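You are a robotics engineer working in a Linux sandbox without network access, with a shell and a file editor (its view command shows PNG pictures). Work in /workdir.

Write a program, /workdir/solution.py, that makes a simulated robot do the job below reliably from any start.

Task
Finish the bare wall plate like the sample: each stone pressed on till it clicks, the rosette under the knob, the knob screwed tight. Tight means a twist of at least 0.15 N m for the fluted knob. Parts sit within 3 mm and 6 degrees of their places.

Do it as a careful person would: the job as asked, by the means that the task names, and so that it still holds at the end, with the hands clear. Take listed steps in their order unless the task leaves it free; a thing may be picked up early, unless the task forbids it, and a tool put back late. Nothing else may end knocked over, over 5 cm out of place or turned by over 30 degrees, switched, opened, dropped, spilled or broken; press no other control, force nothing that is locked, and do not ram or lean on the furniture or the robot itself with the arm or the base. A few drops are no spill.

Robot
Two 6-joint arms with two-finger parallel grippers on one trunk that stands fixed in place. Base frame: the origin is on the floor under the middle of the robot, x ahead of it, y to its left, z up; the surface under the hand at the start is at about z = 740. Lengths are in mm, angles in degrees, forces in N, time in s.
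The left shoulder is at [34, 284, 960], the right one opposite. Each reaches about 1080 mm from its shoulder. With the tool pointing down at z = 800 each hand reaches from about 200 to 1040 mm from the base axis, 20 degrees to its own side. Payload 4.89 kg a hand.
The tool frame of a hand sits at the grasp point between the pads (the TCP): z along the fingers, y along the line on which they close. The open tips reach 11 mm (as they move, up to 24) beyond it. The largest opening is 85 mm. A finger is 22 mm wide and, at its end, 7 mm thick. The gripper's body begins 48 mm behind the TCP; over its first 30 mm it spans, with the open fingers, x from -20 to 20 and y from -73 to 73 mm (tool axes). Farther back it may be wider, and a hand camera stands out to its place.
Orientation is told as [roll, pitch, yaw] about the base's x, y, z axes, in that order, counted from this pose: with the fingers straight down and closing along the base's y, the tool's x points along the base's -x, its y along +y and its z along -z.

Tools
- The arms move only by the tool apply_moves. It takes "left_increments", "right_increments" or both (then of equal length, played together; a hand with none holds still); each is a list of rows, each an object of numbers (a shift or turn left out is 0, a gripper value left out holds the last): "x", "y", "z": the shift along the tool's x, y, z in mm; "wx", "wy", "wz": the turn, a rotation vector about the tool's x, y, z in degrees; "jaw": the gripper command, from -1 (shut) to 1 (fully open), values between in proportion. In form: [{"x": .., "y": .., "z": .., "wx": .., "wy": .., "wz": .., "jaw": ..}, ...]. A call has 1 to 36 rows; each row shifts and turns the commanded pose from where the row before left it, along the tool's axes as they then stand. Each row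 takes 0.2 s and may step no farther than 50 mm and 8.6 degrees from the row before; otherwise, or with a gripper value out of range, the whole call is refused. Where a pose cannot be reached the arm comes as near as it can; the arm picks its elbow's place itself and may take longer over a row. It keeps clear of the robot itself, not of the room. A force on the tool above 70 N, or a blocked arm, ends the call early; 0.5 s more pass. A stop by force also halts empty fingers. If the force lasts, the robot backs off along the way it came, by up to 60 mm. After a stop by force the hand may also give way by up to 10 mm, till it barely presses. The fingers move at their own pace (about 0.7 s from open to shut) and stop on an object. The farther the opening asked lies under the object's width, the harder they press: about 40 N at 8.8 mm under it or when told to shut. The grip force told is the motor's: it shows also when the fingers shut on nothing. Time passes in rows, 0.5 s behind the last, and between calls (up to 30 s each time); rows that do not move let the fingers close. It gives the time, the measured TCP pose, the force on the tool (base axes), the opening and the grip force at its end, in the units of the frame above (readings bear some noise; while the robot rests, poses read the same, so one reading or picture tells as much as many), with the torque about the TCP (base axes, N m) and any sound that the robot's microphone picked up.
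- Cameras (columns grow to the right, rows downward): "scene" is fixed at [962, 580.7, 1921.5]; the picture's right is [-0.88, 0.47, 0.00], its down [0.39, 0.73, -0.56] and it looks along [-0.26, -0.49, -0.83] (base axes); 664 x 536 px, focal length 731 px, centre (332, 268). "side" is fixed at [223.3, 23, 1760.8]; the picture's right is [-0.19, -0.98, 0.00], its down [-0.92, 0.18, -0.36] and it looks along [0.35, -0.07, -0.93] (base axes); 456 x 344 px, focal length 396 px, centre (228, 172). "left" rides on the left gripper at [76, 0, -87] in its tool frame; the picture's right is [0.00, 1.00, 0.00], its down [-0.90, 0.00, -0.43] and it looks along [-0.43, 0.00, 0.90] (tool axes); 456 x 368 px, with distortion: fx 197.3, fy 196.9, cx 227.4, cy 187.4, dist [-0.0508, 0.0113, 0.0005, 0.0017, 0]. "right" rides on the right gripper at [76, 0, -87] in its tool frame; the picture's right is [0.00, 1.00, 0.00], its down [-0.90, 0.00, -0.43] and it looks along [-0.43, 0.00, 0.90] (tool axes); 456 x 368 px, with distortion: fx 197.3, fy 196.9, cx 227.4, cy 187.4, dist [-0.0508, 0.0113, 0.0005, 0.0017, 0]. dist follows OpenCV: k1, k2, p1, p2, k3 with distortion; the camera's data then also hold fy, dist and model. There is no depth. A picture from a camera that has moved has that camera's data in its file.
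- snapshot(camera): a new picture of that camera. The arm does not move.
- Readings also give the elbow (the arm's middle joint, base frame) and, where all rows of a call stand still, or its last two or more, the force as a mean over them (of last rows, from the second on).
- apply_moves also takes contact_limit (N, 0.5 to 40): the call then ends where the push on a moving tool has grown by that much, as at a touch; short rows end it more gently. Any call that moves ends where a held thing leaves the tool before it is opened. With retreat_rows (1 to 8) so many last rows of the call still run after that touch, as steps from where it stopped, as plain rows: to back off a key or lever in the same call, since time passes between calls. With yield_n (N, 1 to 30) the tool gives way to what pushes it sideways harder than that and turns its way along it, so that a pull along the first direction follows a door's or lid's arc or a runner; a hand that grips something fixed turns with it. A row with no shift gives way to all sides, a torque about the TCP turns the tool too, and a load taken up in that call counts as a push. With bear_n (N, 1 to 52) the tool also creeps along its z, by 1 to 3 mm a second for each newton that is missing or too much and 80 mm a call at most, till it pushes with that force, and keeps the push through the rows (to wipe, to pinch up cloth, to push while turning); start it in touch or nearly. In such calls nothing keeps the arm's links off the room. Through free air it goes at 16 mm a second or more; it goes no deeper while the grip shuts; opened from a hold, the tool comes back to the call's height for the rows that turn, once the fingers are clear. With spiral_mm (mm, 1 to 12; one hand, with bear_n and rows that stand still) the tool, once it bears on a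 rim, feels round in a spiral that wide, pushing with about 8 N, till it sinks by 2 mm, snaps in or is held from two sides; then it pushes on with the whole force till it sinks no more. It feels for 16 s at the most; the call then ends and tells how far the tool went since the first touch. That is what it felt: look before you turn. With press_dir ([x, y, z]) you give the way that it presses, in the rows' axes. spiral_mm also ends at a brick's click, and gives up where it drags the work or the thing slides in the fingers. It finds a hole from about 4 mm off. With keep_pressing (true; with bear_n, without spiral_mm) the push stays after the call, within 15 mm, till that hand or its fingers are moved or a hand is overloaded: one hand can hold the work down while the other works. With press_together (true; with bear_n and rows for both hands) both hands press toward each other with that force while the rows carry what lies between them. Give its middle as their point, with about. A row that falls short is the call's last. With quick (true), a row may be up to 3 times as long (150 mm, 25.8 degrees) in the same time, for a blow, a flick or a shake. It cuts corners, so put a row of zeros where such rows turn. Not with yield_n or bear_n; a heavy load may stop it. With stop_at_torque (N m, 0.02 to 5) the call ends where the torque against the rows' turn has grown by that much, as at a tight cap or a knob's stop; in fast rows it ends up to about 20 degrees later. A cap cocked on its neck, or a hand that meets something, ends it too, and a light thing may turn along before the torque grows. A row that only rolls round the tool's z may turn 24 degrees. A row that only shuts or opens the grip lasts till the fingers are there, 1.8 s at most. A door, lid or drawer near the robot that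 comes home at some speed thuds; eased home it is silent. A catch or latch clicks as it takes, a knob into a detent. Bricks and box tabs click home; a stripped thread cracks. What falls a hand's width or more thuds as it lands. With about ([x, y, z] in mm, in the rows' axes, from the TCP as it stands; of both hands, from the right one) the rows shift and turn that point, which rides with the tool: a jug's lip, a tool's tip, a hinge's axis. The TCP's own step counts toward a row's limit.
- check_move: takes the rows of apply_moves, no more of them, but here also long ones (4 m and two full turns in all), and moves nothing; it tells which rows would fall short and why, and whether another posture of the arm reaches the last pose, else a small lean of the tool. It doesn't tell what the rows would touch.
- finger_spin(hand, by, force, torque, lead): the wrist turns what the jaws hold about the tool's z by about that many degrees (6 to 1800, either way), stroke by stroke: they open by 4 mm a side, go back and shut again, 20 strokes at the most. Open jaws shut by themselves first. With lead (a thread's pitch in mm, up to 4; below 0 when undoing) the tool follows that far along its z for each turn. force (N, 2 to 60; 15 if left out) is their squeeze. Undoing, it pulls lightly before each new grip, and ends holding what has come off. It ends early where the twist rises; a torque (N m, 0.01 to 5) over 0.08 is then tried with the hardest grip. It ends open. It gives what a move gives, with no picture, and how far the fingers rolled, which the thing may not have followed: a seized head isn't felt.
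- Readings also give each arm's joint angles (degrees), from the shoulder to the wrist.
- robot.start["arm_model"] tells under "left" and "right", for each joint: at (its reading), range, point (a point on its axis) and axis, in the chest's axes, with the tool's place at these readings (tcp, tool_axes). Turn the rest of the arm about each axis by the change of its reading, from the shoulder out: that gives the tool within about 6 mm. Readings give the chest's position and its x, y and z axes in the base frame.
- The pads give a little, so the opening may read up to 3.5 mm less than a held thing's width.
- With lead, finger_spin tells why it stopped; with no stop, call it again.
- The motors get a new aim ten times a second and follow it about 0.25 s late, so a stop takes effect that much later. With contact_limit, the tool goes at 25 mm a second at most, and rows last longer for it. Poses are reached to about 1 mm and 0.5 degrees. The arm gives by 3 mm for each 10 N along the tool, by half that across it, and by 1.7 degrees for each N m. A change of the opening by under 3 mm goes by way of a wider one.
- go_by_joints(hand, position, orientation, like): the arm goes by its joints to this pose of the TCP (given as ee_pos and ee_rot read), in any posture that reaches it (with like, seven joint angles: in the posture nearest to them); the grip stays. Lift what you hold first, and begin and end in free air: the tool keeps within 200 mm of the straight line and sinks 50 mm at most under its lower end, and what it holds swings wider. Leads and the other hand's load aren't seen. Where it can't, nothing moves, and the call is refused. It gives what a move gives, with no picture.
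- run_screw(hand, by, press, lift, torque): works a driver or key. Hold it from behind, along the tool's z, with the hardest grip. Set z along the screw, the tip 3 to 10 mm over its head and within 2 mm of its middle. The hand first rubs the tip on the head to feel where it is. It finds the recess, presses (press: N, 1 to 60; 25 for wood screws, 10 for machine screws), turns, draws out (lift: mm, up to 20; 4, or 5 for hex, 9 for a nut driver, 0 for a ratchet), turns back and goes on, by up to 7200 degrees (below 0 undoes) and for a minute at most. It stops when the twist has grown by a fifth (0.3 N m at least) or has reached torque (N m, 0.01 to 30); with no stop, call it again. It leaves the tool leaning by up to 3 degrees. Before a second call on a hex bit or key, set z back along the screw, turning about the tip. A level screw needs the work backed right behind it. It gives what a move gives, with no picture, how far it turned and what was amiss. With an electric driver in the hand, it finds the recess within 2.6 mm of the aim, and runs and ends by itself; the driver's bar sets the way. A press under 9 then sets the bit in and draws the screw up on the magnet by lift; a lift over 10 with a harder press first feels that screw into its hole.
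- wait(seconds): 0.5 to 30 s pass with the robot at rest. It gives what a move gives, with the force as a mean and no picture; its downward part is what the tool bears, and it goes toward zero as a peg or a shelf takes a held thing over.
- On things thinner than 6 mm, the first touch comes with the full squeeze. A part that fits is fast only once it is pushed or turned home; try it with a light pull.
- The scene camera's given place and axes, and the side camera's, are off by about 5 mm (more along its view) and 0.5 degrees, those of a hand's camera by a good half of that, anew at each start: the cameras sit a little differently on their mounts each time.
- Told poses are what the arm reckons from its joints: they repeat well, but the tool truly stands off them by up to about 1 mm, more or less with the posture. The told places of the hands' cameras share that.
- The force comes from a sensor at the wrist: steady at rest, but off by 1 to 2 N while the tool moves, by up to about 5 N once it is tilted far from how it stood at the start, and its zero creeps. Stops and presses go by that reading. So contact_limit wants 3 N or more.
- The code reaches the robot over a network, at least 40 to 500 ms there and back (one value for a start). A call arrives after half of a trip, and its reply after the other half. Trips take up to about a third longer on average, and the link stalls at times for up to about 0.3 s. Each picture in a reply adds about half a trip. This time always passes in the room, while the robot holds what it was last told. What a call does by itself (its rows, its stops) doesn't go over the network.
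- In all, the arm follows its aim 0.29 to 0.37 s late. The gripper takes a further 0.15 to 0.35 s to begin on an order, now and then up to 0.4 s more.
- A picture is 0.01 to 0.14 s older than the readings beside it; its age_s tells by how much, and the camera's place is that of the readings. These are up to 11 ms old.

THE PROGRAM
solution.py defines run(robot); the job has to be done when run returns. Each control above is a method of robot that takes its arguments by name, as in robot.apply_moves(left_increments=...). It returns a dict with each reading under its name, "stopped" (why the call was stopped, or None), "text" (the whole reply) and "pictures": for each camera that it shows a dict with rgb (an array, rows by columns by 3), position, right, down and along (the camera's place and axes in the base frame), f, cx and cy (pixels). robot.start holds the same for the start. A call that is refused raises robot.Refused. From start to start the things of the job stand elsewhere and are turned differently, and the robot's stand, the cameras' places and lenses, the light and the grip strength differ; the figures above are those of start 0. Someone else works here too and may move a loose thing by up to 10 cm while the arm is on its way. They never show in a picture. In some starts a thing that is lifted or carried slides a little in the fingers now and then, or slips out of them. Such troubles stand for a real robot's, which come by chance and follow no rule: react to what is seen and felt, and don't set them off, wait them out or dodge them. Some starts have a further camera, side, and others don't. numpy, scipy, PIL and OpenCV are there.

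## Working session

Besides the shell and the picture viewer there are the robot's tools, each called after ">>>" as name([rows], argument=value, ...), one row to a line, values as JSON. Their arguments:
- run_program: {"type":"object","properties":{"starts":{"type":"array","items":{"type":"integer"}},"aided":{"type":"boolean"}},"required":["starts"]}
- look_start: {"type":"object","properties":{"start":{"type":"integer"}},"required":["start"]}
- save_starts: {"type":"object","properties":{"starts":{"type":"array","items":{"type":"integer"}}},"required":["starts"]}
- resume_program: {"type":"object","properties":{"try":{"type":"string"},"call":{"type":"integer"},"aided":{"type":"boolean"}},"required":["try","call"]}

Start 0 reads:
time: 0.0
left_ee_pos: [647.9, 171.4, 1010.5]
left_ee_rot: [0.0, -0.1, 0.0]
left_wrist_force: [0.0, 0.0, 0.0]
left_torque: [0.0, 0.0, 0.0]
left_gripper_width: 85.0
left_gripper_force: 0.1
left_joint angles: [10.8, 20.1, 0.0, 85.6, 105.9, 90.0, 10.9]
left_elbow: [202.0, 386.0, 1359.0]
right_ee_pos: [612.8, -380.4, 1029.5]
right_ee_rot: [-0.2, 0.1, 0.2]
right_wrist_force: [0.0, 0.0, 0.0]
right_torque: [0.0, 0.0, 0.0]
right_gripper_width: 85.0
right_gripper_force: 0.0
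right_joint angles: [-9.9, 8.3, 0.0, 97.9, 106.1, 90.2, -10.0]
right_elbow: [122.0, -424.0, 1380.9]
chest position: [0.1, -0.1, 960.0]
chest axes: [[1.0, 0.0004, 0.0], [-0.0004, 1.0, 0.0], [0.0, 0.0, 1.0]]
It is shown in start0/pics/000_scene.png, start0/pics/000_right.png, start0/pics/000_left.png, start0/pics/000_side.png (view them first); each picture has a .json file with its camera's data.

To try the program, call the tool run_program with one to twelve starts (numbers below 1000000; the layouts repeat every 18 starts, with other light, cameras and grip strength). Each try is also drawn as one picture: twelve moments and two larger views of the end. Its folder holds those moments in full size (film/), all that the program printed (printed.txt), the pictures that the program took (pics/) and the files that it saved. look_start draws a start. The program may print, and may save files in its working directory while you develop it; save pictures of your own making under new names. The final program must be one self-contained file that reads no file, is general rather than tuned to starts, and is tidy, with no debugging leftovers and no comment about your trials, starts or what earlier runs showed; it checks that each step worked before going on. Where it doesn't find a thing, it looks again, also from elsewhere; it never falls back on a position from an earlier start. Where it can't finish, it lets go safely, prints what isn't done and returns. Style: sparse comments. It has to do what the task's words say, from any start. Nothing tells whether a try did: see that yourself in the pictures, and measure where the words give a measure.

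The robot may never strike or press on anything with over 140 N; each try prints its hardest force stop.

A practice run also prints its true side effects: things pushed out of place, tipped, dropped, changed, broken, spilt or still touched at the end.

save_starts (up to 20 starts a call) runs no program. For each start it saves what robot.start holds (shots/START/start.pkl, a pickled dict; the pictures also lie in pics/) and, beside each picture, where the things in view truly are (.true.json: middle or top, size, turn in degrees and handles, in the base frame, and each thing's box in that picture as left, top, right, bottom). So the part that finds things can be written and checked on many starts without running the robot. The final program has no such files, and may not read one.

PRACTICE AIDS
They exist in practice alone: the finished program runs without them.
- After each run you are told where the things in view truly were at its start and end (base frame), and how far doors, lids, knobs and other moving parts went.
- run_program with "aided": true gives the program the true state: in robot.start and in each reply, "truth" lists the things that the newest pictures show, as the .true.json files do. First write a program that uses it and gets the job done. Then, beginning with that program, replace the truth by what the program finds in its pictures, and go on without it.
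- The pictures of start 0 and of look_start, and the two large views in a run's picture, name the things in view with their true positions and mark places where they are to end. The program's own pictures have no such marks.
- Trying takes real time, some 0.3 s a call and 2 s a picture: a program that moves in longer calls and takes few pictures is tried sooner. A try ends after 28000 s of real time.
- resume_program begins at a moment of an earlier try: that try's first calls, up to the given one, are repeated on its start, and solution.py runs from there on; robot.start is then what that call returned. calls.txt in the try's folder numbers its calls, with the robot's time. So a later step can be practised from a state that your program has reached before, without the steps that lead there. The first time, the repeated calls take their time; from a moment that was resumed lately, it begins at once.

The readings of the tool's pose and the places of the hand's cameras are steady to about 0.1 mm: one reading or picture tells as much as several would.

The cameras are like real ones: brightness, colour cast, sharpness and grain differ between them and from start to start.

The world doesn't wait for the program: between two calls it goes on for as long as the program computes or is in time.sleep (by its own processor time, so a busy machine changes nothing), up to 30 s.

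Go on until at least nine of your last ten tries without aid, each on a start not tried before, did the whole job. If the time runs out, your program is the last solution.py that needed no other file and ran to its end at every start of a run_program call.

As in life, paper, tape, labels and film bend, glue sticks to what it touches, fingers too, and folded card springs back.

```bash
cd /workdir; ls -laR . | head -50; cat start0/pics/*.json; nproc; free -g; python3 -c "import cv2, scipy, numpy; print(cv2.__version__, scipy.__version__, numpy.__version__)"
```

```text
.:
total 16
drwxr-xr-x  4 agent agent 4096 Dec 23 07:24 .
drwxr-xr-x 22 root  root  4096 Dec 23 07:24 ..
drwxr-xr-x  2 agent agent 4096 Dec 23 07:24 pics
drwxr-xr-x  3 agent agent 4096 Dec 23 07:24 start0

./pics:
total 8
drwxr-xr-x 2 agent agent 4096 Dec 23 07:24 .
drwxr-xr-x 4 agent agent 4096 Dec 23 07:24 ..

./start0:
total 12
drwxr-xr-x 3 agent agent 4096 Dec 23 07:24 .
drwxr-xr-x 4 agent agent 4096 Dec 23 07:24 ..
drwxr-xr-x 2 agent agent 4096 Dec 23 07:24 pics

./start0/pics:
total 1092
drwxr-xr-x 2 agent agent   4096 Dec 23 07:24 .
drwxr-xr-x 3 agent agent   4096 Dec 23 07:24 ..
-rw-r--r-- 1 agent agent    270 Jan  1  1970 000_left.json
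-rw-r--r-- 1 agent agent 209964 Jan  1  1970 000_left.png
-rw-r--r-- 1 agent agent    273 Jan  1  1970 000_right.json
-rw-r--r-- 1 agent agent 199160 Jan  1  1970 000_right.png
-rw-r--r-- 1 agent agent    195 Jan  1  1970 000_scene.json
-rw-r--r-- 1 agent agent 444517 Jan  1  1970 000_scene.png
-rw-r--r-- 1 agent agent    195 Jan  1  1970 000_side.json
-rw-r--r-- 1 agent agent 229509 Jan  1  1970 000_side.png
{"position": [570.8, 171.3, 1097.7], "right": [-0.0004, 1.0, 0.0002], "down": [0.9014, 0.0003, 0.4331], "along": [0.4331, 0.0003, -0.9014], "f": 197.3, "cx": 227.4, "cy": 187.4, "fy": 196.9, "dist": [-0.0508, 0.0113, 0.0005, 0.0017, 0], "model": "radial", "age_s": 0.05}{"position": [536.3, -380.6, 1115.7], "right": [-0.0023, 1.0, -0.0021], "down": [0.9024, 0.003, 0.4309], "along": [0.4309, -0.0009, -0.9024], "f": 197.3, "cx": 227.4, "cy": 187.4, "fy": 196.9, "dist": [-0.0508, 0.0113, 0.0005, 0.0017, 0], "model": "radial", "age_s": 0.045}{"position": [962.0, 580.7, 1921.5], "right": [-0.883, 0.4694, 0.0], "down": [0.3903, 0.7343, -0.5553], "along": [-0.2607, -0.4904, -0.8316], "f": 731.1, "cx": 332.0, "cy": 268.0, "age_s": 0.042}{"position": [223.3, 23.0, 1760.8], "right": [-0.1918, -0.9814, 0.0], "down": [-0.9168, 0.1792, -0.357], "along": [0.3504, -0.0685, -0.9341], "f": 396.0, "cx": 228.0, "cy": 172.0, "age_s": 0.043}2
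               total        used        free      shared  buff/cache   available
Mem:               3           0           3           0           0           3
Swap:              0           0           0
4.12.0 1.16.1 2.3.5
```

View /workdir/start0/pics/000_scene.png

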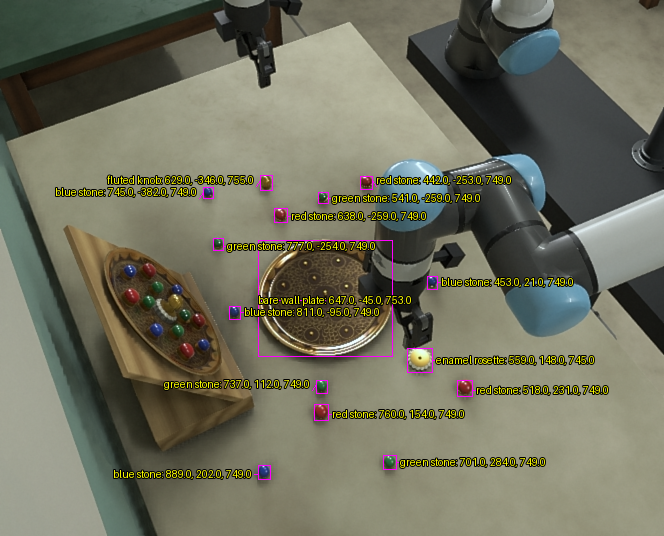

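View /workdir/start0/pics/000_right.png

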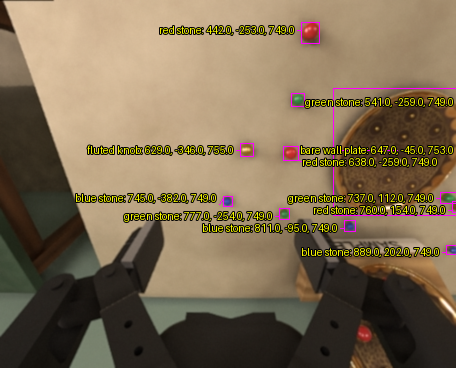

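View /workdir/start0/pics/000_left.png

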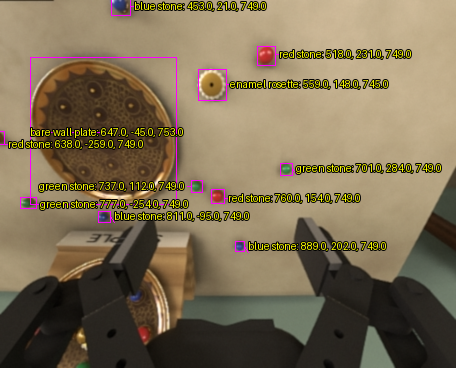

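View /workdir/start0/pics/000_side.png

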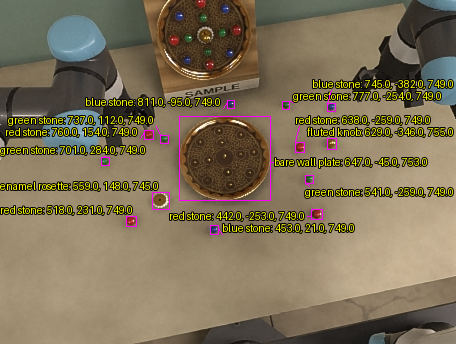

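>>> save_starts(starts=[0,1,2,3,4,5,6,7,8,9,10,11,12,13,14,15,16,17])

```text
shots/0: start.pkl, pics/000_scene.true.json, pics/000_right.true.json, pics/000_left.true.json, pics/000_side.true.json
shots/1: start.pkl, pics/000_scene.true.json, pics/000_right.true.json, pics/000_left.true.json, pics/000_side.true.json
shots/2: start.pkl, pics/000_scene.true.json, pics/000_right.true.json, pics/000_left.true.json, pics/000_side.true.json
shots/3: start.pkl, pics/000_scene.true.json, pics/000_right.true.json, pics/000_left.true.json, pics/000_side.true.json
shots/4: start.pkl, pics/000_scene.true.json, pics/000_right.true.json, pics/000_left.true.json, pics/000_side.true.json
shots/5: start.pkl, pics/000_scene.true.json, pics/000_right.true.json, pics/000_left.true.json, pics/000_side.true.json
shots/6: start.pkl, pics/000_scene.true.json, pics/000_right.true.json, pics/000_left.true.json, pics/000_side.true.json
shots/7: start.pkl, pics/000_scene.true.json, pics/000_right.true.json, pics/000_left.true.json, pics/000_side.true.json
shots/8: start.pkl, pics/000_scene.true.json, pics/000_right.true.json, pics/000_left.true.json, pics/000_side.true.json
shots/9: start.pkl, pics/000_scene.true.json, pics/000_right.true.json, pics/000_left.true.json, pics/000_side.true.json
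shots/10: start.pkl, pics/000_scene.true.json, pics/000_right.true.json, pics/000_left.true.json, pics/000_side.true.json
shots/11: start.pkl, pics/000_scene.true.json, pics/000_right.true.json, pics/000_left.true.json, pics/000_side.true.json
shots/12: start.pkl, pics/000_scene.true.json, pics/000_right.true.json, pics/000_left.true.json, pics/000_side.true.json
shots/13: start.pkl, pics/000_scene.true.json, pics/000_right.true.json, pics/000_left.true.json, pics/000_side.true.json
shots/14: start.pkl, pics/000_scene.true.json, pics/000_right.true.json, pics/000_left.true.json, pics/000_side.true.json
shots/15: start.pkl, pics/000_scene.true.json, pics/000_right.true.json, pics/000_left.true.json, pics/000_side.true.json
shots/16: start.pkl, pics/000_scene.true.json, pics/000_right.true.json, pics/000_left.true.json, pics/000_side.true.json
shots/17: start.pkl, pics/000_scene.true.json, pics/000_right.true.json, pics/000_left.true.json, pics/000_side.true.json
```

>>> look_start(start=1)

```text
time: 0.0
left_ee_pos: [606.4, 155.6, 1029.9]
left_ee_rot: [0.0, 0.0, 0.0]
left_wrist_force: [0.0, 0.0, 0.0]
left_torque: [0.0, 0.0, 0.0]
left_gripper_width: 85.3
left_gripper_force: 0.1
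left_joint angles: [13.1, 15.4, 0.0, 89.1, 104.5, 90.0, 13.1]
left_elbow: [167.9, 388.1, 1370.0]
right_ee_pos: [651.3, -418.3, 993.4]
right_ee_rot: [0.0, 0.0, 0.1]
right_wrist_force: [0.0, 0.0, 0.0]
right_torque: [0.0, 0.0, 0.0]
right_gripper_width: 85.3
right_gripper_force: 0.0
right_joint angles: [-13.0, 14.7, 0.0, 95.6, 110.2, 89.9, -13.1]
right_elbow: [167.0, -437.0, 1371.0]
chest position: [-0.0, 0.1, 959.8]
chest axes: [[1.0, 0.0004, 0.0], [-0.0004, 1.0, 0.0], [0.0, 0.0, 1.0]]
pictures: runs/002_start1/pics/000_scene.png, runs/002_start1/pics/000_right.png, runs/002_start1/pics/000_left.png, runs/002_start1/pics/000_side.png
```

```bash
cd /workdir; ls shots/0 shots/0/pics; cat shots/0/pics/000_scene.true.json; python3 -c "
import pickle
d=pickle.load(open('shots/0/start.pkl','rb'))
for k,v in d.items():
    if k=='pictures':
        for c,p in v.items(): print(c,{a:(b if a!='rgb' else b.shape) for a,b in p.items()})
    else: print(k,repr(v))
"
```

```text
shots/0:
pics
start.pkl

shots/0/pics:
000_left.json
000_left.png
000_left.true.json
000_right.json
000_right.png
000_right.true.json
000_scene.json
000_scene.png
000_scene.true.json
000_side.json
000_side.png
000_side.true.json
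{"time_s": 0.0, "things": [{"name": "bare wall plate", "centre": [647.0, -45.0, 753.0], "size": [252.0, 252.0, 26.0], "yaw": -90.0, "tilt": 0, "foot_top_z": [740.0, 766.0], "box": [258, 240, 392, 356]}, {"name": "enamel rosette", "centre": [559.0, 148.0, 745.0], "size": [44.0, 44.0, 11.0], "yaw": -144.0, "tilt": 0, "foot_top_z": [740.0, 751.0], "box": [407, 348, 432, 372]}, {"name": "fluted knob", "centre": [629.0, -346.0, 755.0], "size": [24.0, 24.0, 29.0], "yaw": 160.0, "tilt": 0, "foot_top_z": [740.0, 769.0], "box": [260, 175, 272, 190]}, {"name": "green stone", "centre": [701.0, 284.0, 749.0], "size": [20.0, 20.0, 18.0], "yaw": 126.0, "tilt": 0, "foot_top_z": [740.0, 758.0], "box": [383, 455, 396, 469]}, {"name": "green stone", "centre": [777.0, -254.0, 749.0], "size": [20.0, 20.0, 18.0], "yaw": 159.0, "tilt": 0, "foot_top_z": [740.0, 758.0], "box": [213, 238, 223, 250]}, {"name": "green stone", "centre": [737.0, 112.0, 749.0], "size": [20.0, 20.0, 18.0], "yaw": 179.0, "tilt": 0, "foot_top_z": [740.0, 758.0], "box": [316, 380, 327, 393]}, {"name": "green stone", "centre": [541.0, -259.0, 749.0], "size": [20.0, 20.0, 18.0], "yaw": 90.0, "tilt": 0, "foot_top_z": [740.0, 758.0], "box": [318, 192, 328, 203]}, {"name": "red stone", "centre": [760.0, 154.0, 749.0], "size": [25.0, 25.0, 18.0], "yaw": 175.0, "tilt": 0, "foot_top_z": [740.0, 758.0], "box": [314, 404, 328, 420]}, {"name": "blue stone", "centre": [889.0, 202.0, 749.0], "size": [20.0, 20.0, 18.0], "yaw": -112.0, "tilt": 0, "foot_top_z": [740.0, 758.0], "box": [258, 465, 270, 479]}, {"name": "red stone", "centre": [442.0, -253.0, 749.0], "size": [25.0, 25.0, 18.0], "yaw": 46.0, "tilt": 0, "foot_top_z": [740.0, 758.0], "box": [360, 176, 372, 189]}, {"name": "blue stone", "centre": [811.0, -95.0, 749.0], "size": [20.0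, 20.0, 18.0], "yaw": -100.0, "tilt": 0, "foot_top_z": [740.0, 758.0], "box": [229, 306, 240, 319]}, {"name": "red stone", "centre": [518.0, 231.0, 749.0], "size": [25.0, 25.0, 18.0], "yaw": 147.0, "tilt": 0, "foot_top_z": [740.0, 758.0], "box": [457, 380, 472, 396]}, {"name": "blue stone", "centre": [453.0, 21.0, 749.0], "size": [20.0, 20.0, 18.0], "yaw": 67.0, "tilt": 0, "foot_top_z": [740.0, 758.0], "box": [427, 276, 437, 289]}, {"name": "red stone", "centre": [638.0, -259.0, 749.0], "size": [25.0, 25.0, 18.0], "yaw": -170.0, "tilt": 0, "foot_top_z": [740.0, 758.0], "box": [274, 208, 287, 222]}, {"name": "blue stone", "centre": [745.0, -382.0, 749.0], "size": [20.0, 20.0, 18.0], "yaw": -118.0, "tilt": 0, "foot_top_z": [740.0, 758.0], "box": [203, 187, 213, 198]}]}stopped None
text 'time: 0.0\nleft_ee_pos: [647.9, 171.4, 1010.5]\nleft_ee_rot: [0.0, -0.1, 0.0]\nleft_wrist_force: [0.0, 0.0, 0.0]\nleft_torque: [0.0, 0.0, 0.0]\nleft_gripper_width: 85.0\nleft_gripper_force: 0.1\nleft_joint angles: [10.8, 20.1, 0.0, 85.6, 105.9, 90.0, 10.9]\nleft_elbow: [202.0, 386.0, 1359.0]\nright_ee_pos: [612.8, -380.4, 1029.5]\nright_ee_rot: [-0.2, 0.1, 0.2]\nright_wrist_force: [0.0, 0.0, 0.0]\nright_torque: [0.0, 0.0, 0.0]\nright_gripper_width: 85.0\nright_gripper_force: 0.0\nright_joint angles: [-9.9, 8.3, 0.0, 97.9, 106.1, 90.2, -10.0]\nright_elbow: [122.0, -424.0, 1380.9]\nchest position: [0.1, -0.1, 960.0]\nchest axes: [[1.0, 0.0004, 0.0], [-0.0004, 1.0, 0.0], [0.0, 0.0, 1.0]]'
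time 0.0
left_ee_pos [647.9, 171.4, 1010.5]
left_ee_rot [0.0, -0.1, 0.0]
left_wrist_force [0.0, 0.0, 0.0]
left_torque [0.0, 0.0, 0.0]
left_gripper_width 85.0
left_gripper_force 0.1
left_joint angles [10.8, 20.1, 0.0, 85.6, 105.9, 90.0, 10.9]
left_elbow [202.0, 386.0, 1359.0]
right_ee_pos [612.8, -380.4, 1029.5]
right_ee_rot [-0.2, 0.1, 0.2]
right_wrist_force [0.0, 0.0, 0.0]
right_torque [0.0, 0.0, 0.0]
right_gripper_width 85.0
right_gripper_force 0.0
right_joint angles [-9.9, 8.3, 0.0, 97.9, 106.1, 90.2, -10.0]
right_elbow [122.0, -424.0, 1380.9]
chest position [0.1, -0.1, 960.0]
chest axes [[1.0, 0.0004, 0.0], [-0.0004, 1.0, 0.0], [0.0, 0.0, 1.0]]
scene {'position': array([ 962. ,  580.7, 1921.5]), 'right': array([-0.883 ,  0.4694,  0.    ]), 'down': array([ 0.3903,  0.7343, -0.5553]), 'along': array([-0.2607, -0.4904, -0.8316]), 'f': 731.1, 'cx': 332.0, 'cy': 268.0, 'age_s': 0.042, 'rgb': (536, 664, 3)}
right {'position': array([ 536.3, -380.6, 1115.7]), 'right': array([-0.0023,  1.    , -0.0021]), 'down': array([0.9024, 0.003 , 0.4309]), 'along': array([ 4.309e-01, -9.000e-04, -9.024e-01]), 'f': 197.3, 'cx': 227.4, 'cy': 187.4, 'fy': 196.9, 'dist': array([-0.0508,  0.0113,  0.0005,  0.0017,  0.    ]), 'model': 'radial', 'age_s': 0.045, 'rgb': (368, 456, 3)}
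left {'position': array([ 570.8,  171.3, 1097.7]), 'right': array([-4.e-04,  1.e+00,  2.e-04]), 'down': array([9.014e-01, 3.000e-04, 4.331e-01]), 'along': array([ 4.331e-01,  3.000e-04, -9.014e-01]), 'f': 197.3, 'cx': 227.4, 'cy': 187.4, 'fy': 196.9, 'dist': array([-0.0508,  0.0113,  0.0005,  0.0017,  0.    ]), 'model': 'radial', 'age_s': 0.05, 'rgb': (368, 456, 3)}
side {'position': array([ 223.3,   23. , 1760.8]), 'right': array([-0.1918, -0.9814,  0.    ]), 'down': array([-0.9168,  0.1792, -0.357 ]), 'along': array([ 0.3504, -0.0685, -0.9341]), 'f': 396.0, 'cx': 228.0, 'cy': 172.0, 'age_s': 0.043, 'rgb': (344, 456, 3)}
arm_model {'left': {'at': [10.84, 20.13, 0.0, 85.64, 105.89, 90.0, 10.85], 'range': [[-170.0, 170.0], [-95.0, 112.0], [0.0, 0.0], [2.0, 164.0], [-66.0, 273.0], [-170.0, 170.0], [-175.0, 175.0]], 'point': [[60.0, 420.0, 0.0], [34.1, 284.5, 0.0], [34.1, 284.5, 0.0], [202.4, 385.6, 399.0], [572.9, 314.7, 292.5], [549.0, 189.9, 292.5], [647.4, 171.1, 192.7]], 'axis': [[0.0, 0.0, -1.0], [0.188, 0.9822, 0.0], [0.0, 0.0, 0.0], [0.188, 0.9822, 0.0], [-0.188, -0.9822, 0.0], [0.9822, -0.188, 0.0022], [-0.0022, 0.0004, 1.0]], 'slides': [False, False, False, False, False, False, False], 'tcp': [647.7, 171.0, 50.7], 'tool_axes': [[-1.0, -0.0002, -0.0022], [-0.0002, 1.0, -0.0004], [0.0022, -0.0004, -1.0]]}, 'right': {'at': [-9.86, 8.3, 0.0, 97.86, 106.13, 90.16, -10.0], 'range': [[-170.0, 170.0], [-95.0, 112.0], [0.0, 0.0], [2.0, 164.0], [-66.0, 273.0], [-170.0, 170.0], [-175.0, 175.0]], 'point': [[60.0, -420.0, 0.0], [83.6, -284.0, 0.0], [83.6, -284.0, 0.0], [121.6, -423.6, 420.5], [492.6, -488.1, 311.4], [514.3, -363.0, 311.4], [612.8, -380.4, 211.4]], 'axis': [[0.0, 0.0, 1.0], [0.1713, 0.9852, 0.0], [0.0, 0.0, 0.0], [0.1713, 0.9852, 0.0], [-0.1713, -0.9852, 0.0],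 [-0.9852, 0.1713, 0.0005], [-0.001, -0.0027, -1.0]], 'slides': [False, False, False, False, False, False, False], 'tcp': [612.6, -380.8, 69.3], 'tool_axes': [[-1.0, -0.0024, 0.001], [-0.0024, 1.0, -0.0027], [-0.001, -0.0027, -1.0]]}}
```

View /workdir/runs/002_start1/pics/000_scene.png

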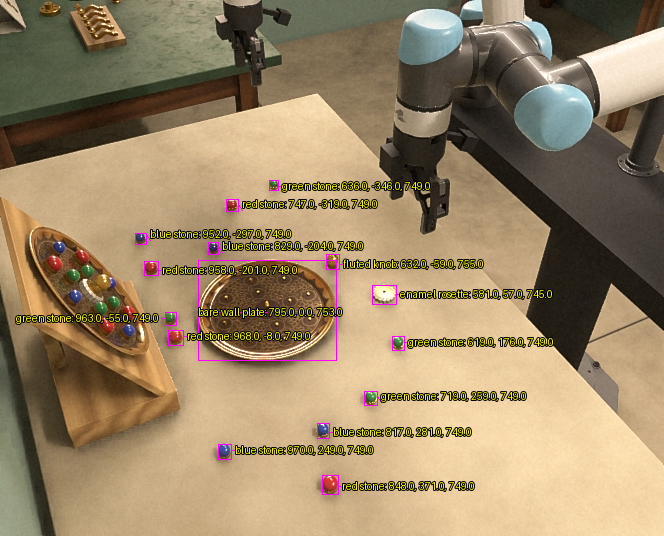

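```bash
cd /workdir; mkdir -p dev; cat > dev/mont.py <<'E'
import pickle, json, cv2, numpy as np
for cam in ['scene','side','left','right']:
    ims=[]
    for s in range(18):
        d=pickle.load(open(f'shots/{s}/start.pkl','rb'))
        im=d['pictures'][cam]['rgb'][:,:,::-1].copy()
        cv2.putText(im,str(s),(5,25),0,0.9,(0,255,255),2)
        ims.append(im)
    h=max(i.shape[0] for i in ims); w=max(i.shape[1] for i in ims)
    ims=[cv2.copyMakeBorder(i,0,h-i.shape[0],0,w-i.shape[1],0) for i in ims]
    for k in range(2):
        sub=ims[9*k:9*k+9]
        cv2.imwrite(f'dev/m_{cam}{k}.png',np.vstack([np.hstack(sub[3*r:3*r+3]) for r in range(3)]))
for s in range(18):
    d=pickle.load(open(f'shots/{s}/start.pkl','rb'))
    th={}
    for cam in d['pictures']:
        for t in json.load(open(f'shots/{s}/pics/000_{cam}.true.json'))['things']:
            th[(t['name'],tuple(t['centre']))]=t
    print(s, d['left_ee_pos'], d['right_ee_pos'], {c:(p['rgb'].shape[:2],round(p['f']),p['position'].tolist()) for c,p in d['pictures'].items() if c in('scene','side')})
    from collections import Counter
    print('   ',Counter((t['name'],tuple(t['size'])) for t in th.values()))
    print('   ',[(t['name'],t['centre'],t['yaw'],t['tilt']) for t in th.values() if 'stone' not in t['name']])
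    P=np.array([t['centre'] for t in th.values()]); print('   ',P.min(0),P.max(0))
E
python3 dev/mont.py
```

```text
0 [647.9, 171.4, 1010.5] [612.8, -380.4, 1029.5] {'scene': ((536, 664), 731, [962.0, 580.7, 1921.5]), 'side': ((344, 456), 396, [223.3, 23.0, 1760.8])}
    Counter({('green stone', (20.0, 20.0, 18.0)): 4, ('red stone', (25.0, 25.0, 18.0)): 4, ('blue stone', (20.0, 20.0, 18.0)): 4, ('bare wall plate', (252.0, 252.0, 26.0)): 1, ('enamel rosette', (44.0, 44.0, 11.0)): 1, ('fluted knob', (24.0, 24.0, 29.0)): 1})
    [('bare wall plate', [647.0, -45.0, 753.0], -90.0, 0), ('enamel rosette', [559.0, 148.0, 745.0], -144.0, 0), ('fluted knob', [629.0, -346.0, 755.0], 160.0, 0)]
    [ 442. -382.  745.] [889. 284. 755.]
1 [606.4, 155.6, 1029.9] [651.3, -418.3, 993.4] {'scene': ((536, 664), 718, [1094.4, 869.2, 1709.6]), 'side': ((344, 456), 473, [348.9, 899.4, 1709.7])}
    Counter({('green stone', (20.0, 20.0, 18.0)): 4, ('red stone', (25.0, 25.0, 18.0)): 4, ('blue stone', (20.0, 20.0, 18.0)): 4, ('bare wall plate', (252.0, 252.0, 26.0)): 1, ('enamel rosette', (44.0, 44.0, 11.0)): 1, ('fluted knob', (24.0, 24.0, 29.0)): 1})
    [('bare wall plate', [795.0, 0.0, 753.0], -90.0, 0), ('enamel rosette', [581.0, 57.0, 745.0], 116.0, 0), ('fluted knob', [632.0, -59.0, 755.0], -22.0, 0)]
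    [ 581. -346.  745.] [970. 371. 755.]
2 [553.2, 85.4, 1083.8] [690.2, -398.6, 1054.1] {'scene': ((536, 664), 705, [511.4, 630.2, 1468.7]), 'side': ((344, 456), 410, [422.5, -85.2, 1799.6])}
    Counter({('green stone', (20.0, 20.0, 18.0)): 4, ('red stone', (25.0, 25.0, 18.0)): 4, ('blue stone', (20.0, 20.0, 18.0)): 4, ('bare wall plate', (252.0, 252.0, 26.0)): 1, ('enamel rosette', (44.0, 44.0, 11.0)): 1, ('fluted knob', (24.0, 24.0, 29.0)): 1})
    [('bare wall plate', [653.0, -120.0, 753.0], 135.0, 0), ('enamel rosette', [896.0, -10.0, 745.0], 166.0, 0), ('fluted knob', [748.0, -403.0, 755.0], -31.0, 0)]
    [ 558. -403.  745.] [978. 246. 755.]
3 [509.0, 234.2, 1081.4] [512.9, -226.6, 1062.8] {'scene': ((536, 664), 661, [414.1, 635.8, 1491.0]), 'side': ((344, 456), 431, [448.0, -127.3, 1757.0])}
    Counter({('green stone', (20.0, 20.0, 18.0)): 4, ('red stone', (25.0, 25.0, 18.0)): 4, ('blue stone', (20.0, 20.0, 18.0)): 4, ('bare wall plate', (252.0, 252.0, 26.0)): 1, ('enamel rosette', (44.0, 44.0, 11.0)): 1, ('fluted knob', (24.0, 24.0, 29.0)): 1})
    [('bare wall plate', [813.0, 113.0, 753.0], 1.0, 0), ('enamel rosette', [638.0, 231.0, 745.0], 89.0, 0), ('fluted knob', [516.0, -127.0, 755.0], 98.0, 0)]
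    [ 516. -276.  745.] [963. 318. 755.]
4 [716.4, 258.7, 997.6] [661.2, -399.1, 986.6] {'scene': ((536, 664), 632, [982.5, -473.0, 1605.8]), 'side': ((344, 456), 395, [518.0, 23.6, 1764.1])}
    Counter({('green stone', (20.0, 20.0, 18.0)): 4, ('red stone', (25.0, 25.0, 18.0)): 4, ('blue stone', (20.0, 20.0, 18.0)): 4, ('bare wall plate', (252.0, 252.0, 26.0)): 1, ('enamel rosette', (44.0, 44.0, 11.0)): 1, ('fluted knob', (24.0, 24.0, 29.0)): 1})
    [('bare wall plate', [765.0, -30.0, 753.0], -86.0, 0), ('enamel rosette', [712.0, 341.0, 745.0], -22.0, 0), ('fluted knob', [837.0, -251.0, 755.0], 5.0, 0)]
    [ 548. -324.  745.] [942. 341. 755.]
5 [548.0, 116.4, 1015.7] [528.7, -300.7, 1058.9] {'scene': ((536, 664), 576, [390.8, 691.4, 1355.2]), 'side': ((344, 456), 473, [390.7, -102.3, 1696.0])}
    Counter({('green stone', (20.0, 20.0, 18.0)): 4, ('red stone', (25.0, 25.0, 18.0)): 4, ('blue stone', (20.0, 20.0, 18.0)): 4, ('bare wall plate', (252.0, 252.0, 26.0)): 1, ('enamel rosette', (44.0, 44.0, 11.0)): 1, ('fluted knob', (24.0, 24.0, 29.0)): 1})
    [('bare wall plate', [695.0, 0.0, 753.0], -90.0, 0), ('enamel rosette', [695.0, 242.0, 745.0], 70.0, 0), ('fluted knob', [850.0, -64.0, 755.0], 173.0, 0)]
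    [ 523. -287.  745.] [875. 354. 755.]
6 [565.7, 247.1, 991.3] [579.5, -206.8, 1071.8] {'scene': ((536, 664), 714, [478.6, 549.2, 1691.1]), 'side': ((344, 456), 404, [1051.6, 366.4, 1691.1])}
    Counter({('green stone', (20.0, 20.0, 18.0)): 4, ('red stone', (25.0, 25.0, 18.0)): 4, ('blue stone', (20.0, 20.0, 18.0)): 4, ('bare wall plate', (252.0, 252.0, 26.0)): 1, ('enamel rosette', (44.0, 44.0, 11.0)): 1, ('fluted knob', (24.0, 24.0, 29.0)): 1})
    [('bare wall plate', [745.0, 0.0, 753.0], -90.0, 0), ('enamel rosette', [791.0, 256.0, 745.0], -54.0, 0), ('fluted knob', [836.0, -178.0, 755.0], 86.0, 0)]
    [ 453. -298.  745.] [928. 363. 755.]
7 [656.3, 343.2, 984.5] [526.6, -192.6, 1019.5] {'scene': ((536, 664), 736, [165.2, -986.4, 1532.0]), 'side': ((344, 456), 368, [503.0, -32.6, 1793.8])}
    Counter({('green stone', (20.0, 20.0, 18.0)): 4, ('red stone', (25.0, 25.0, 18.0)): 4, ('blue stone', (20.0, 20.0, 18.0)): 4, ('bare wall plate', (252.0, 252.0, 26.0)): 1, ('enamel rosette', (44.0, 44.0, 11.0)): 1, ('fluted knob', (24.0, 24.0, 29.0)): 1})
    [('bare wall plate', [713.0, 19.0, 753.0], -83.0, 0), ('enamel rosette', [633.0, 200.0, 745.0], -97.0, 0), ('fluted knob', [830.0, -259.0, 755.0], -126.0, 0)]
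    [ 477. -390.  745.] [897. 325. 755.]
8 [545.1, 130.9, 1081.1] [611.8, -373.0, 1080.7] {'scene': ((536, 664), 611, [492.5, 653.2, 1392.7]), 'side': ((344, 456), 382, [580.4, 99.6, 1795.3])}
    Counter({('green stone', (20.0, 20.0, 18.0)): 4, ('red stone', (25.0, 25.0, 18.0)): 4, ('blue stone', (20.0, 20.0, 18.0)): 4, ('bare wall plate', (252.0, 252.0, 26.0)): 1, ('enamel rosette', (44.0, 44.0, 11.0)): 1, ('fluted knob', (24.0, 24.0, 29.0)): 1})
    [('bare wall plate', [710.0, -60.0, 753.0], -161.0, 0), ('enamel rosette', [892.0, 147.0, 745.0], -106.0, 0), ('fluted knob', [941.0, -351.0, 755.0], 133.0, 0)]
    [ 520. -424.  745.] [967. 250. 755.]
9 [611.6, 199.4, 992.0] [532.8, -174.9, 1060.7] {'scene': ((536, 664), 571, [374.9, -699.9, 1377.6]), 'side': ((344, 456), 358, [324.5, -10.6, 1767.8])}
    Counter({('green stone', (20.0, 20.0, 18.0)): 4, ('red stone', (25.0, 25.0, 18.0)): 4, ('blue stone', (20.0, 20.0, 18.0)): 4, ('bare wall plate', (252.0, 252.0, 26.0)): 1, ('enamel rosette', (44.0, 44.0, 11.0)): 1, ('fluted knob', (24.0, 24.0, 29.0)): 1})
    [('bare wall plate', [704.0, 3.0, 753.0], -87.0, 0), ('enamel rosette', [637.0, 265.0, 745.0], 63.0, 0), ('fluted knob', [536.0, -120.0, 755.0], -156.0, 0)]
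    [ 446. -271.  745.] [882. 327. 755.]
10 [636.2, 130.8, 996.0] [618.6, -317.7, 1000.6] {'scene': ((536, 664), 576, [929.9, -651.7, 1423.3]), 'side': ((344, 456), 418, [278.6, 4.3, 1717.3])}
    Counter({('green stone', (20.0, 20.0, 18.0)): 4, ('red stone', (25.0, 25.0, 18.0)): 4, ('blue stone', (20.0, 20.0, 18.0)): 4, ('bare wall plate', (252.0, 252.0, 26.0)): 1, ('enamel rosette', (44.0, 44.0, 11.0)): 1, ('fluted knob', (24.0, 24.0, 29.0)): 1})
    [('bare wall plate', [691.0, -67.0, 753.0], -82.0, 0), ('enamel rosette', [470.0, 162.0, 745.0], 86.0, 0), ('fluted knob', [756.0, -319.0, 755.0], -52.0, 0)]
    [ 470. -323.  745.] [861. 314. 755.]
11 [649.3, 364.7, 998.0] [604.7, -230.7, 1045.1] {'scene': ((536, 664), 629, [1042.7, -347.1, 1557.2]), 'side': ((344, 456), 336, [406.3, -46.6, 1713.4])}
    Counter({('green stone', (20.0, 20.0, 18.0)): 4, ('red stone', (25.0, 25.0, 18.0)): 4, ('blue stone', (20.0, 20.0, 18.0)): 4, ('bare wall plate', (252.0, 252.0, 26.0)): 1, ('enamel rosette', (44.0, 44.0, 11.0)): 1, ('fluted knob', (24.0, 24.0, 29.0)): 1})
    [('bare wall plate', [679.0, 122.0, 753.0], -99.0, 0), ('enamel rosette', [868.0, 19.0, 745.0], -112.0, 0), ('fluted knob', [803.0, -64.0, 755.0], 64.0, 0)]
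    [ 461. -190.  745.] [938. 359. 755.]
12 [690.4, 309.3, 1062.2] [583.6, -187.1, 1073.8] {'scene': ((536, 664), 545, [858.2, -350.1, 1669.3]), 'side': ((344, 456), 400, [506.8, 181.4, 1842.0])}
    Counter({('green stone', (20.0, 20.0, 18.0)): 4, ('red stone', (25.0, 25.0, 18.0)): 4, ('blue stone', (20.0, 20.0, 18.0)): 4, ('bare wall plate', (252.0, 252.0, 26.0)): 1, ('enamel rosette', (44.0, 44.0, 11.0)): 1, ('fluted knob', (24.0, 24.0, 29.0)): 1})
    [('bare wall plate', [745.0, 100.0, 753.0], -90.0, 0), ('enamel rosette', [710.0, 312.0, 745.0], -37.0, 0), ('fluted knob', [829.0, -146.0, 755.0], 108.0, 0)]
    [ 463. -160.  745.] [974. 474. 755.]
13 [537.5, 159.2, 1065.9] [592.5, -297.3, 986.1] {'scene': ((536, 664), 676, [372.5, 754.7, 1364.7]), 'side': ((344, 456), 387, [844.7, 38.1, 1778.1])}
    Counter({('green stone', (20.0, 20.0, 18.0)): 4, ('red stone', (25.0, 25.0, 18.0)): 4, ('blue stone', (20.0, 20.0, 18.0)): 4, ('bare wall plate', (252.0, 252.0, 26.0)): 1, ('enamel rosette', (44.0, 44.0, 11.0)): 1, ('fluted knob', (24.0, 24.0, 29.0)): 1})
    [('bare wall plate', [590.0, 42.0, 753.0], -167.0, 0), ('enamel rosette', [867.0, 346.0, 745.0], 70.0, 0), ('fluted knob', [786.0, 95.0, 755.0], 134.0, 0)]
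    [ 541. -292.  745.] [867. 363. 755.]
14 [538.8, 154.8, 995.5] [664.9, -420.2, 975.0] {'scene': ((536, 664), 514, [606.5, 640.1, 1505.2]), 'side': ((344, 456), 430, [584.1, 58.7, 1794.5])}
    Counter({('green stone', (20.0, 20.0, 18.0)): 4, ('red stone', (25.0, 25.0, 18.0)): 4, ('blue stone', (20.0, 20.0, 18.0)): 4, ('bare wall plate', (252.0, 252.0, 26.0)): 1, ('enamel rosette', (44.0, 44.0, 11.0)): 1, ('fluted knob', (24.0, 24.0, 29.0)): 1})
    [('bare wall plate', [789.0, -14.0, 753.0], -85.0, 0), ('enamel rosette', [688.0, 361.0, 745.0], -172.0, 0), ('fluted knob', [587.0, -102.0, 755.0], 140.0, 0)]
    [ 580. -355.  745.] [954. 361. 755.]
15 [576.2, 180.1, 1073.8] [584.8, -325.8, 1011.9] {'scene': ((536, 664), 734, [47.9, -513.1, 1343.1]), 'side': ((344, 456), 473, [269.9, -89.3, 2096.0])}
    Counter({('green stone', (20.0, 20.0, 18.0)): 4, ('red stone', (25.0, 25.0, 18.0)): 4, ('blue stone', (20.0, 20.0, 18.0)): 4, ('bare wall plate', (252.0, 252.0, 26.0)): 1, ('enamel rosette', (44.0, 44.0, 11.0)): 1, ('fluted knob', (24.0, 24.0, 29.0)): 1})
    [('bare wall plate', [645.0, 50.0, 753.0], -90.0, 0), ('enamel rosette', [639.0, 278.0, 745.0], -162.0, 0), ('fluted knob', [691.0, -108.0, 755.0], -75.0, 0)]
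    [ 443. -293.  745.] [818. 370. 755.]
16 [579.9, 235.7, 976.8] [706.2, -331.9, 1011.8] {'scene': ((536, 664), 592, [332.1, -453.9, 1612.4]), 'side': ((344, 456), 473, [175.9, 139.9, 2093.4])}
    Counter({('green stone', (20.0, 20.0, 18.0)): 4, ('red stone', (25.0, 25.0, 18.0)): 4, ('blue stone', (20.0, 20.0, 18.0)): 4, ('bare wall plate', (252.0, 252.0, 26.0)): 1, ('enamel rosette', (44.0, 44.0, 11.0)): 1, ('fluted knob', (24.0, 24.0, 29.0)): 1})
    [('bare wall plate', [683.0, 104.0, 753.0], 92.0, 0), ('enamel rosette', [692.0, 356.0, 745.0], -84.0, 0), ('fluted knob', [606.0, -144.0, 755.0], 31.0, 0)]
    [ 471. -231.  745.] [891. 422. 755.]
17 [545.8, 126.4, 1007.1] [591.5, -345.9, 1000.7] {'scene': ((536, 664), 656, [506.6, 499.7, 1642.1]), 'side': ((344, 456), 417, [559.0, -198.0, 1786.7])}
    Counter({('green stone', (20.0, 20.0, 18.0)): 4, ('red stone', (25.0, 25.0, 18.0)): 4, ('blue stone', (20.0, 20.0, 18.0)): 4, ('bare wall plate', (252.0, 252.0, 26.0)): 1, ('enamel rosette', (44.0, 44.0, 11.0)): 1, ('fluted knob', (24.0, 24.0, 29.0)): 1})
    [('bare wall plate', [790.0, 16.0, 753.0], -85.0, 0), ('enamel rosette', [931.0, 316.0, 745.0], 104.0, 0), ('fluted knob', [743.0, -336.0, 755.0], 3.0, 0)]
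    [ 559. -336.  745.] [967. 324. 755.]
```

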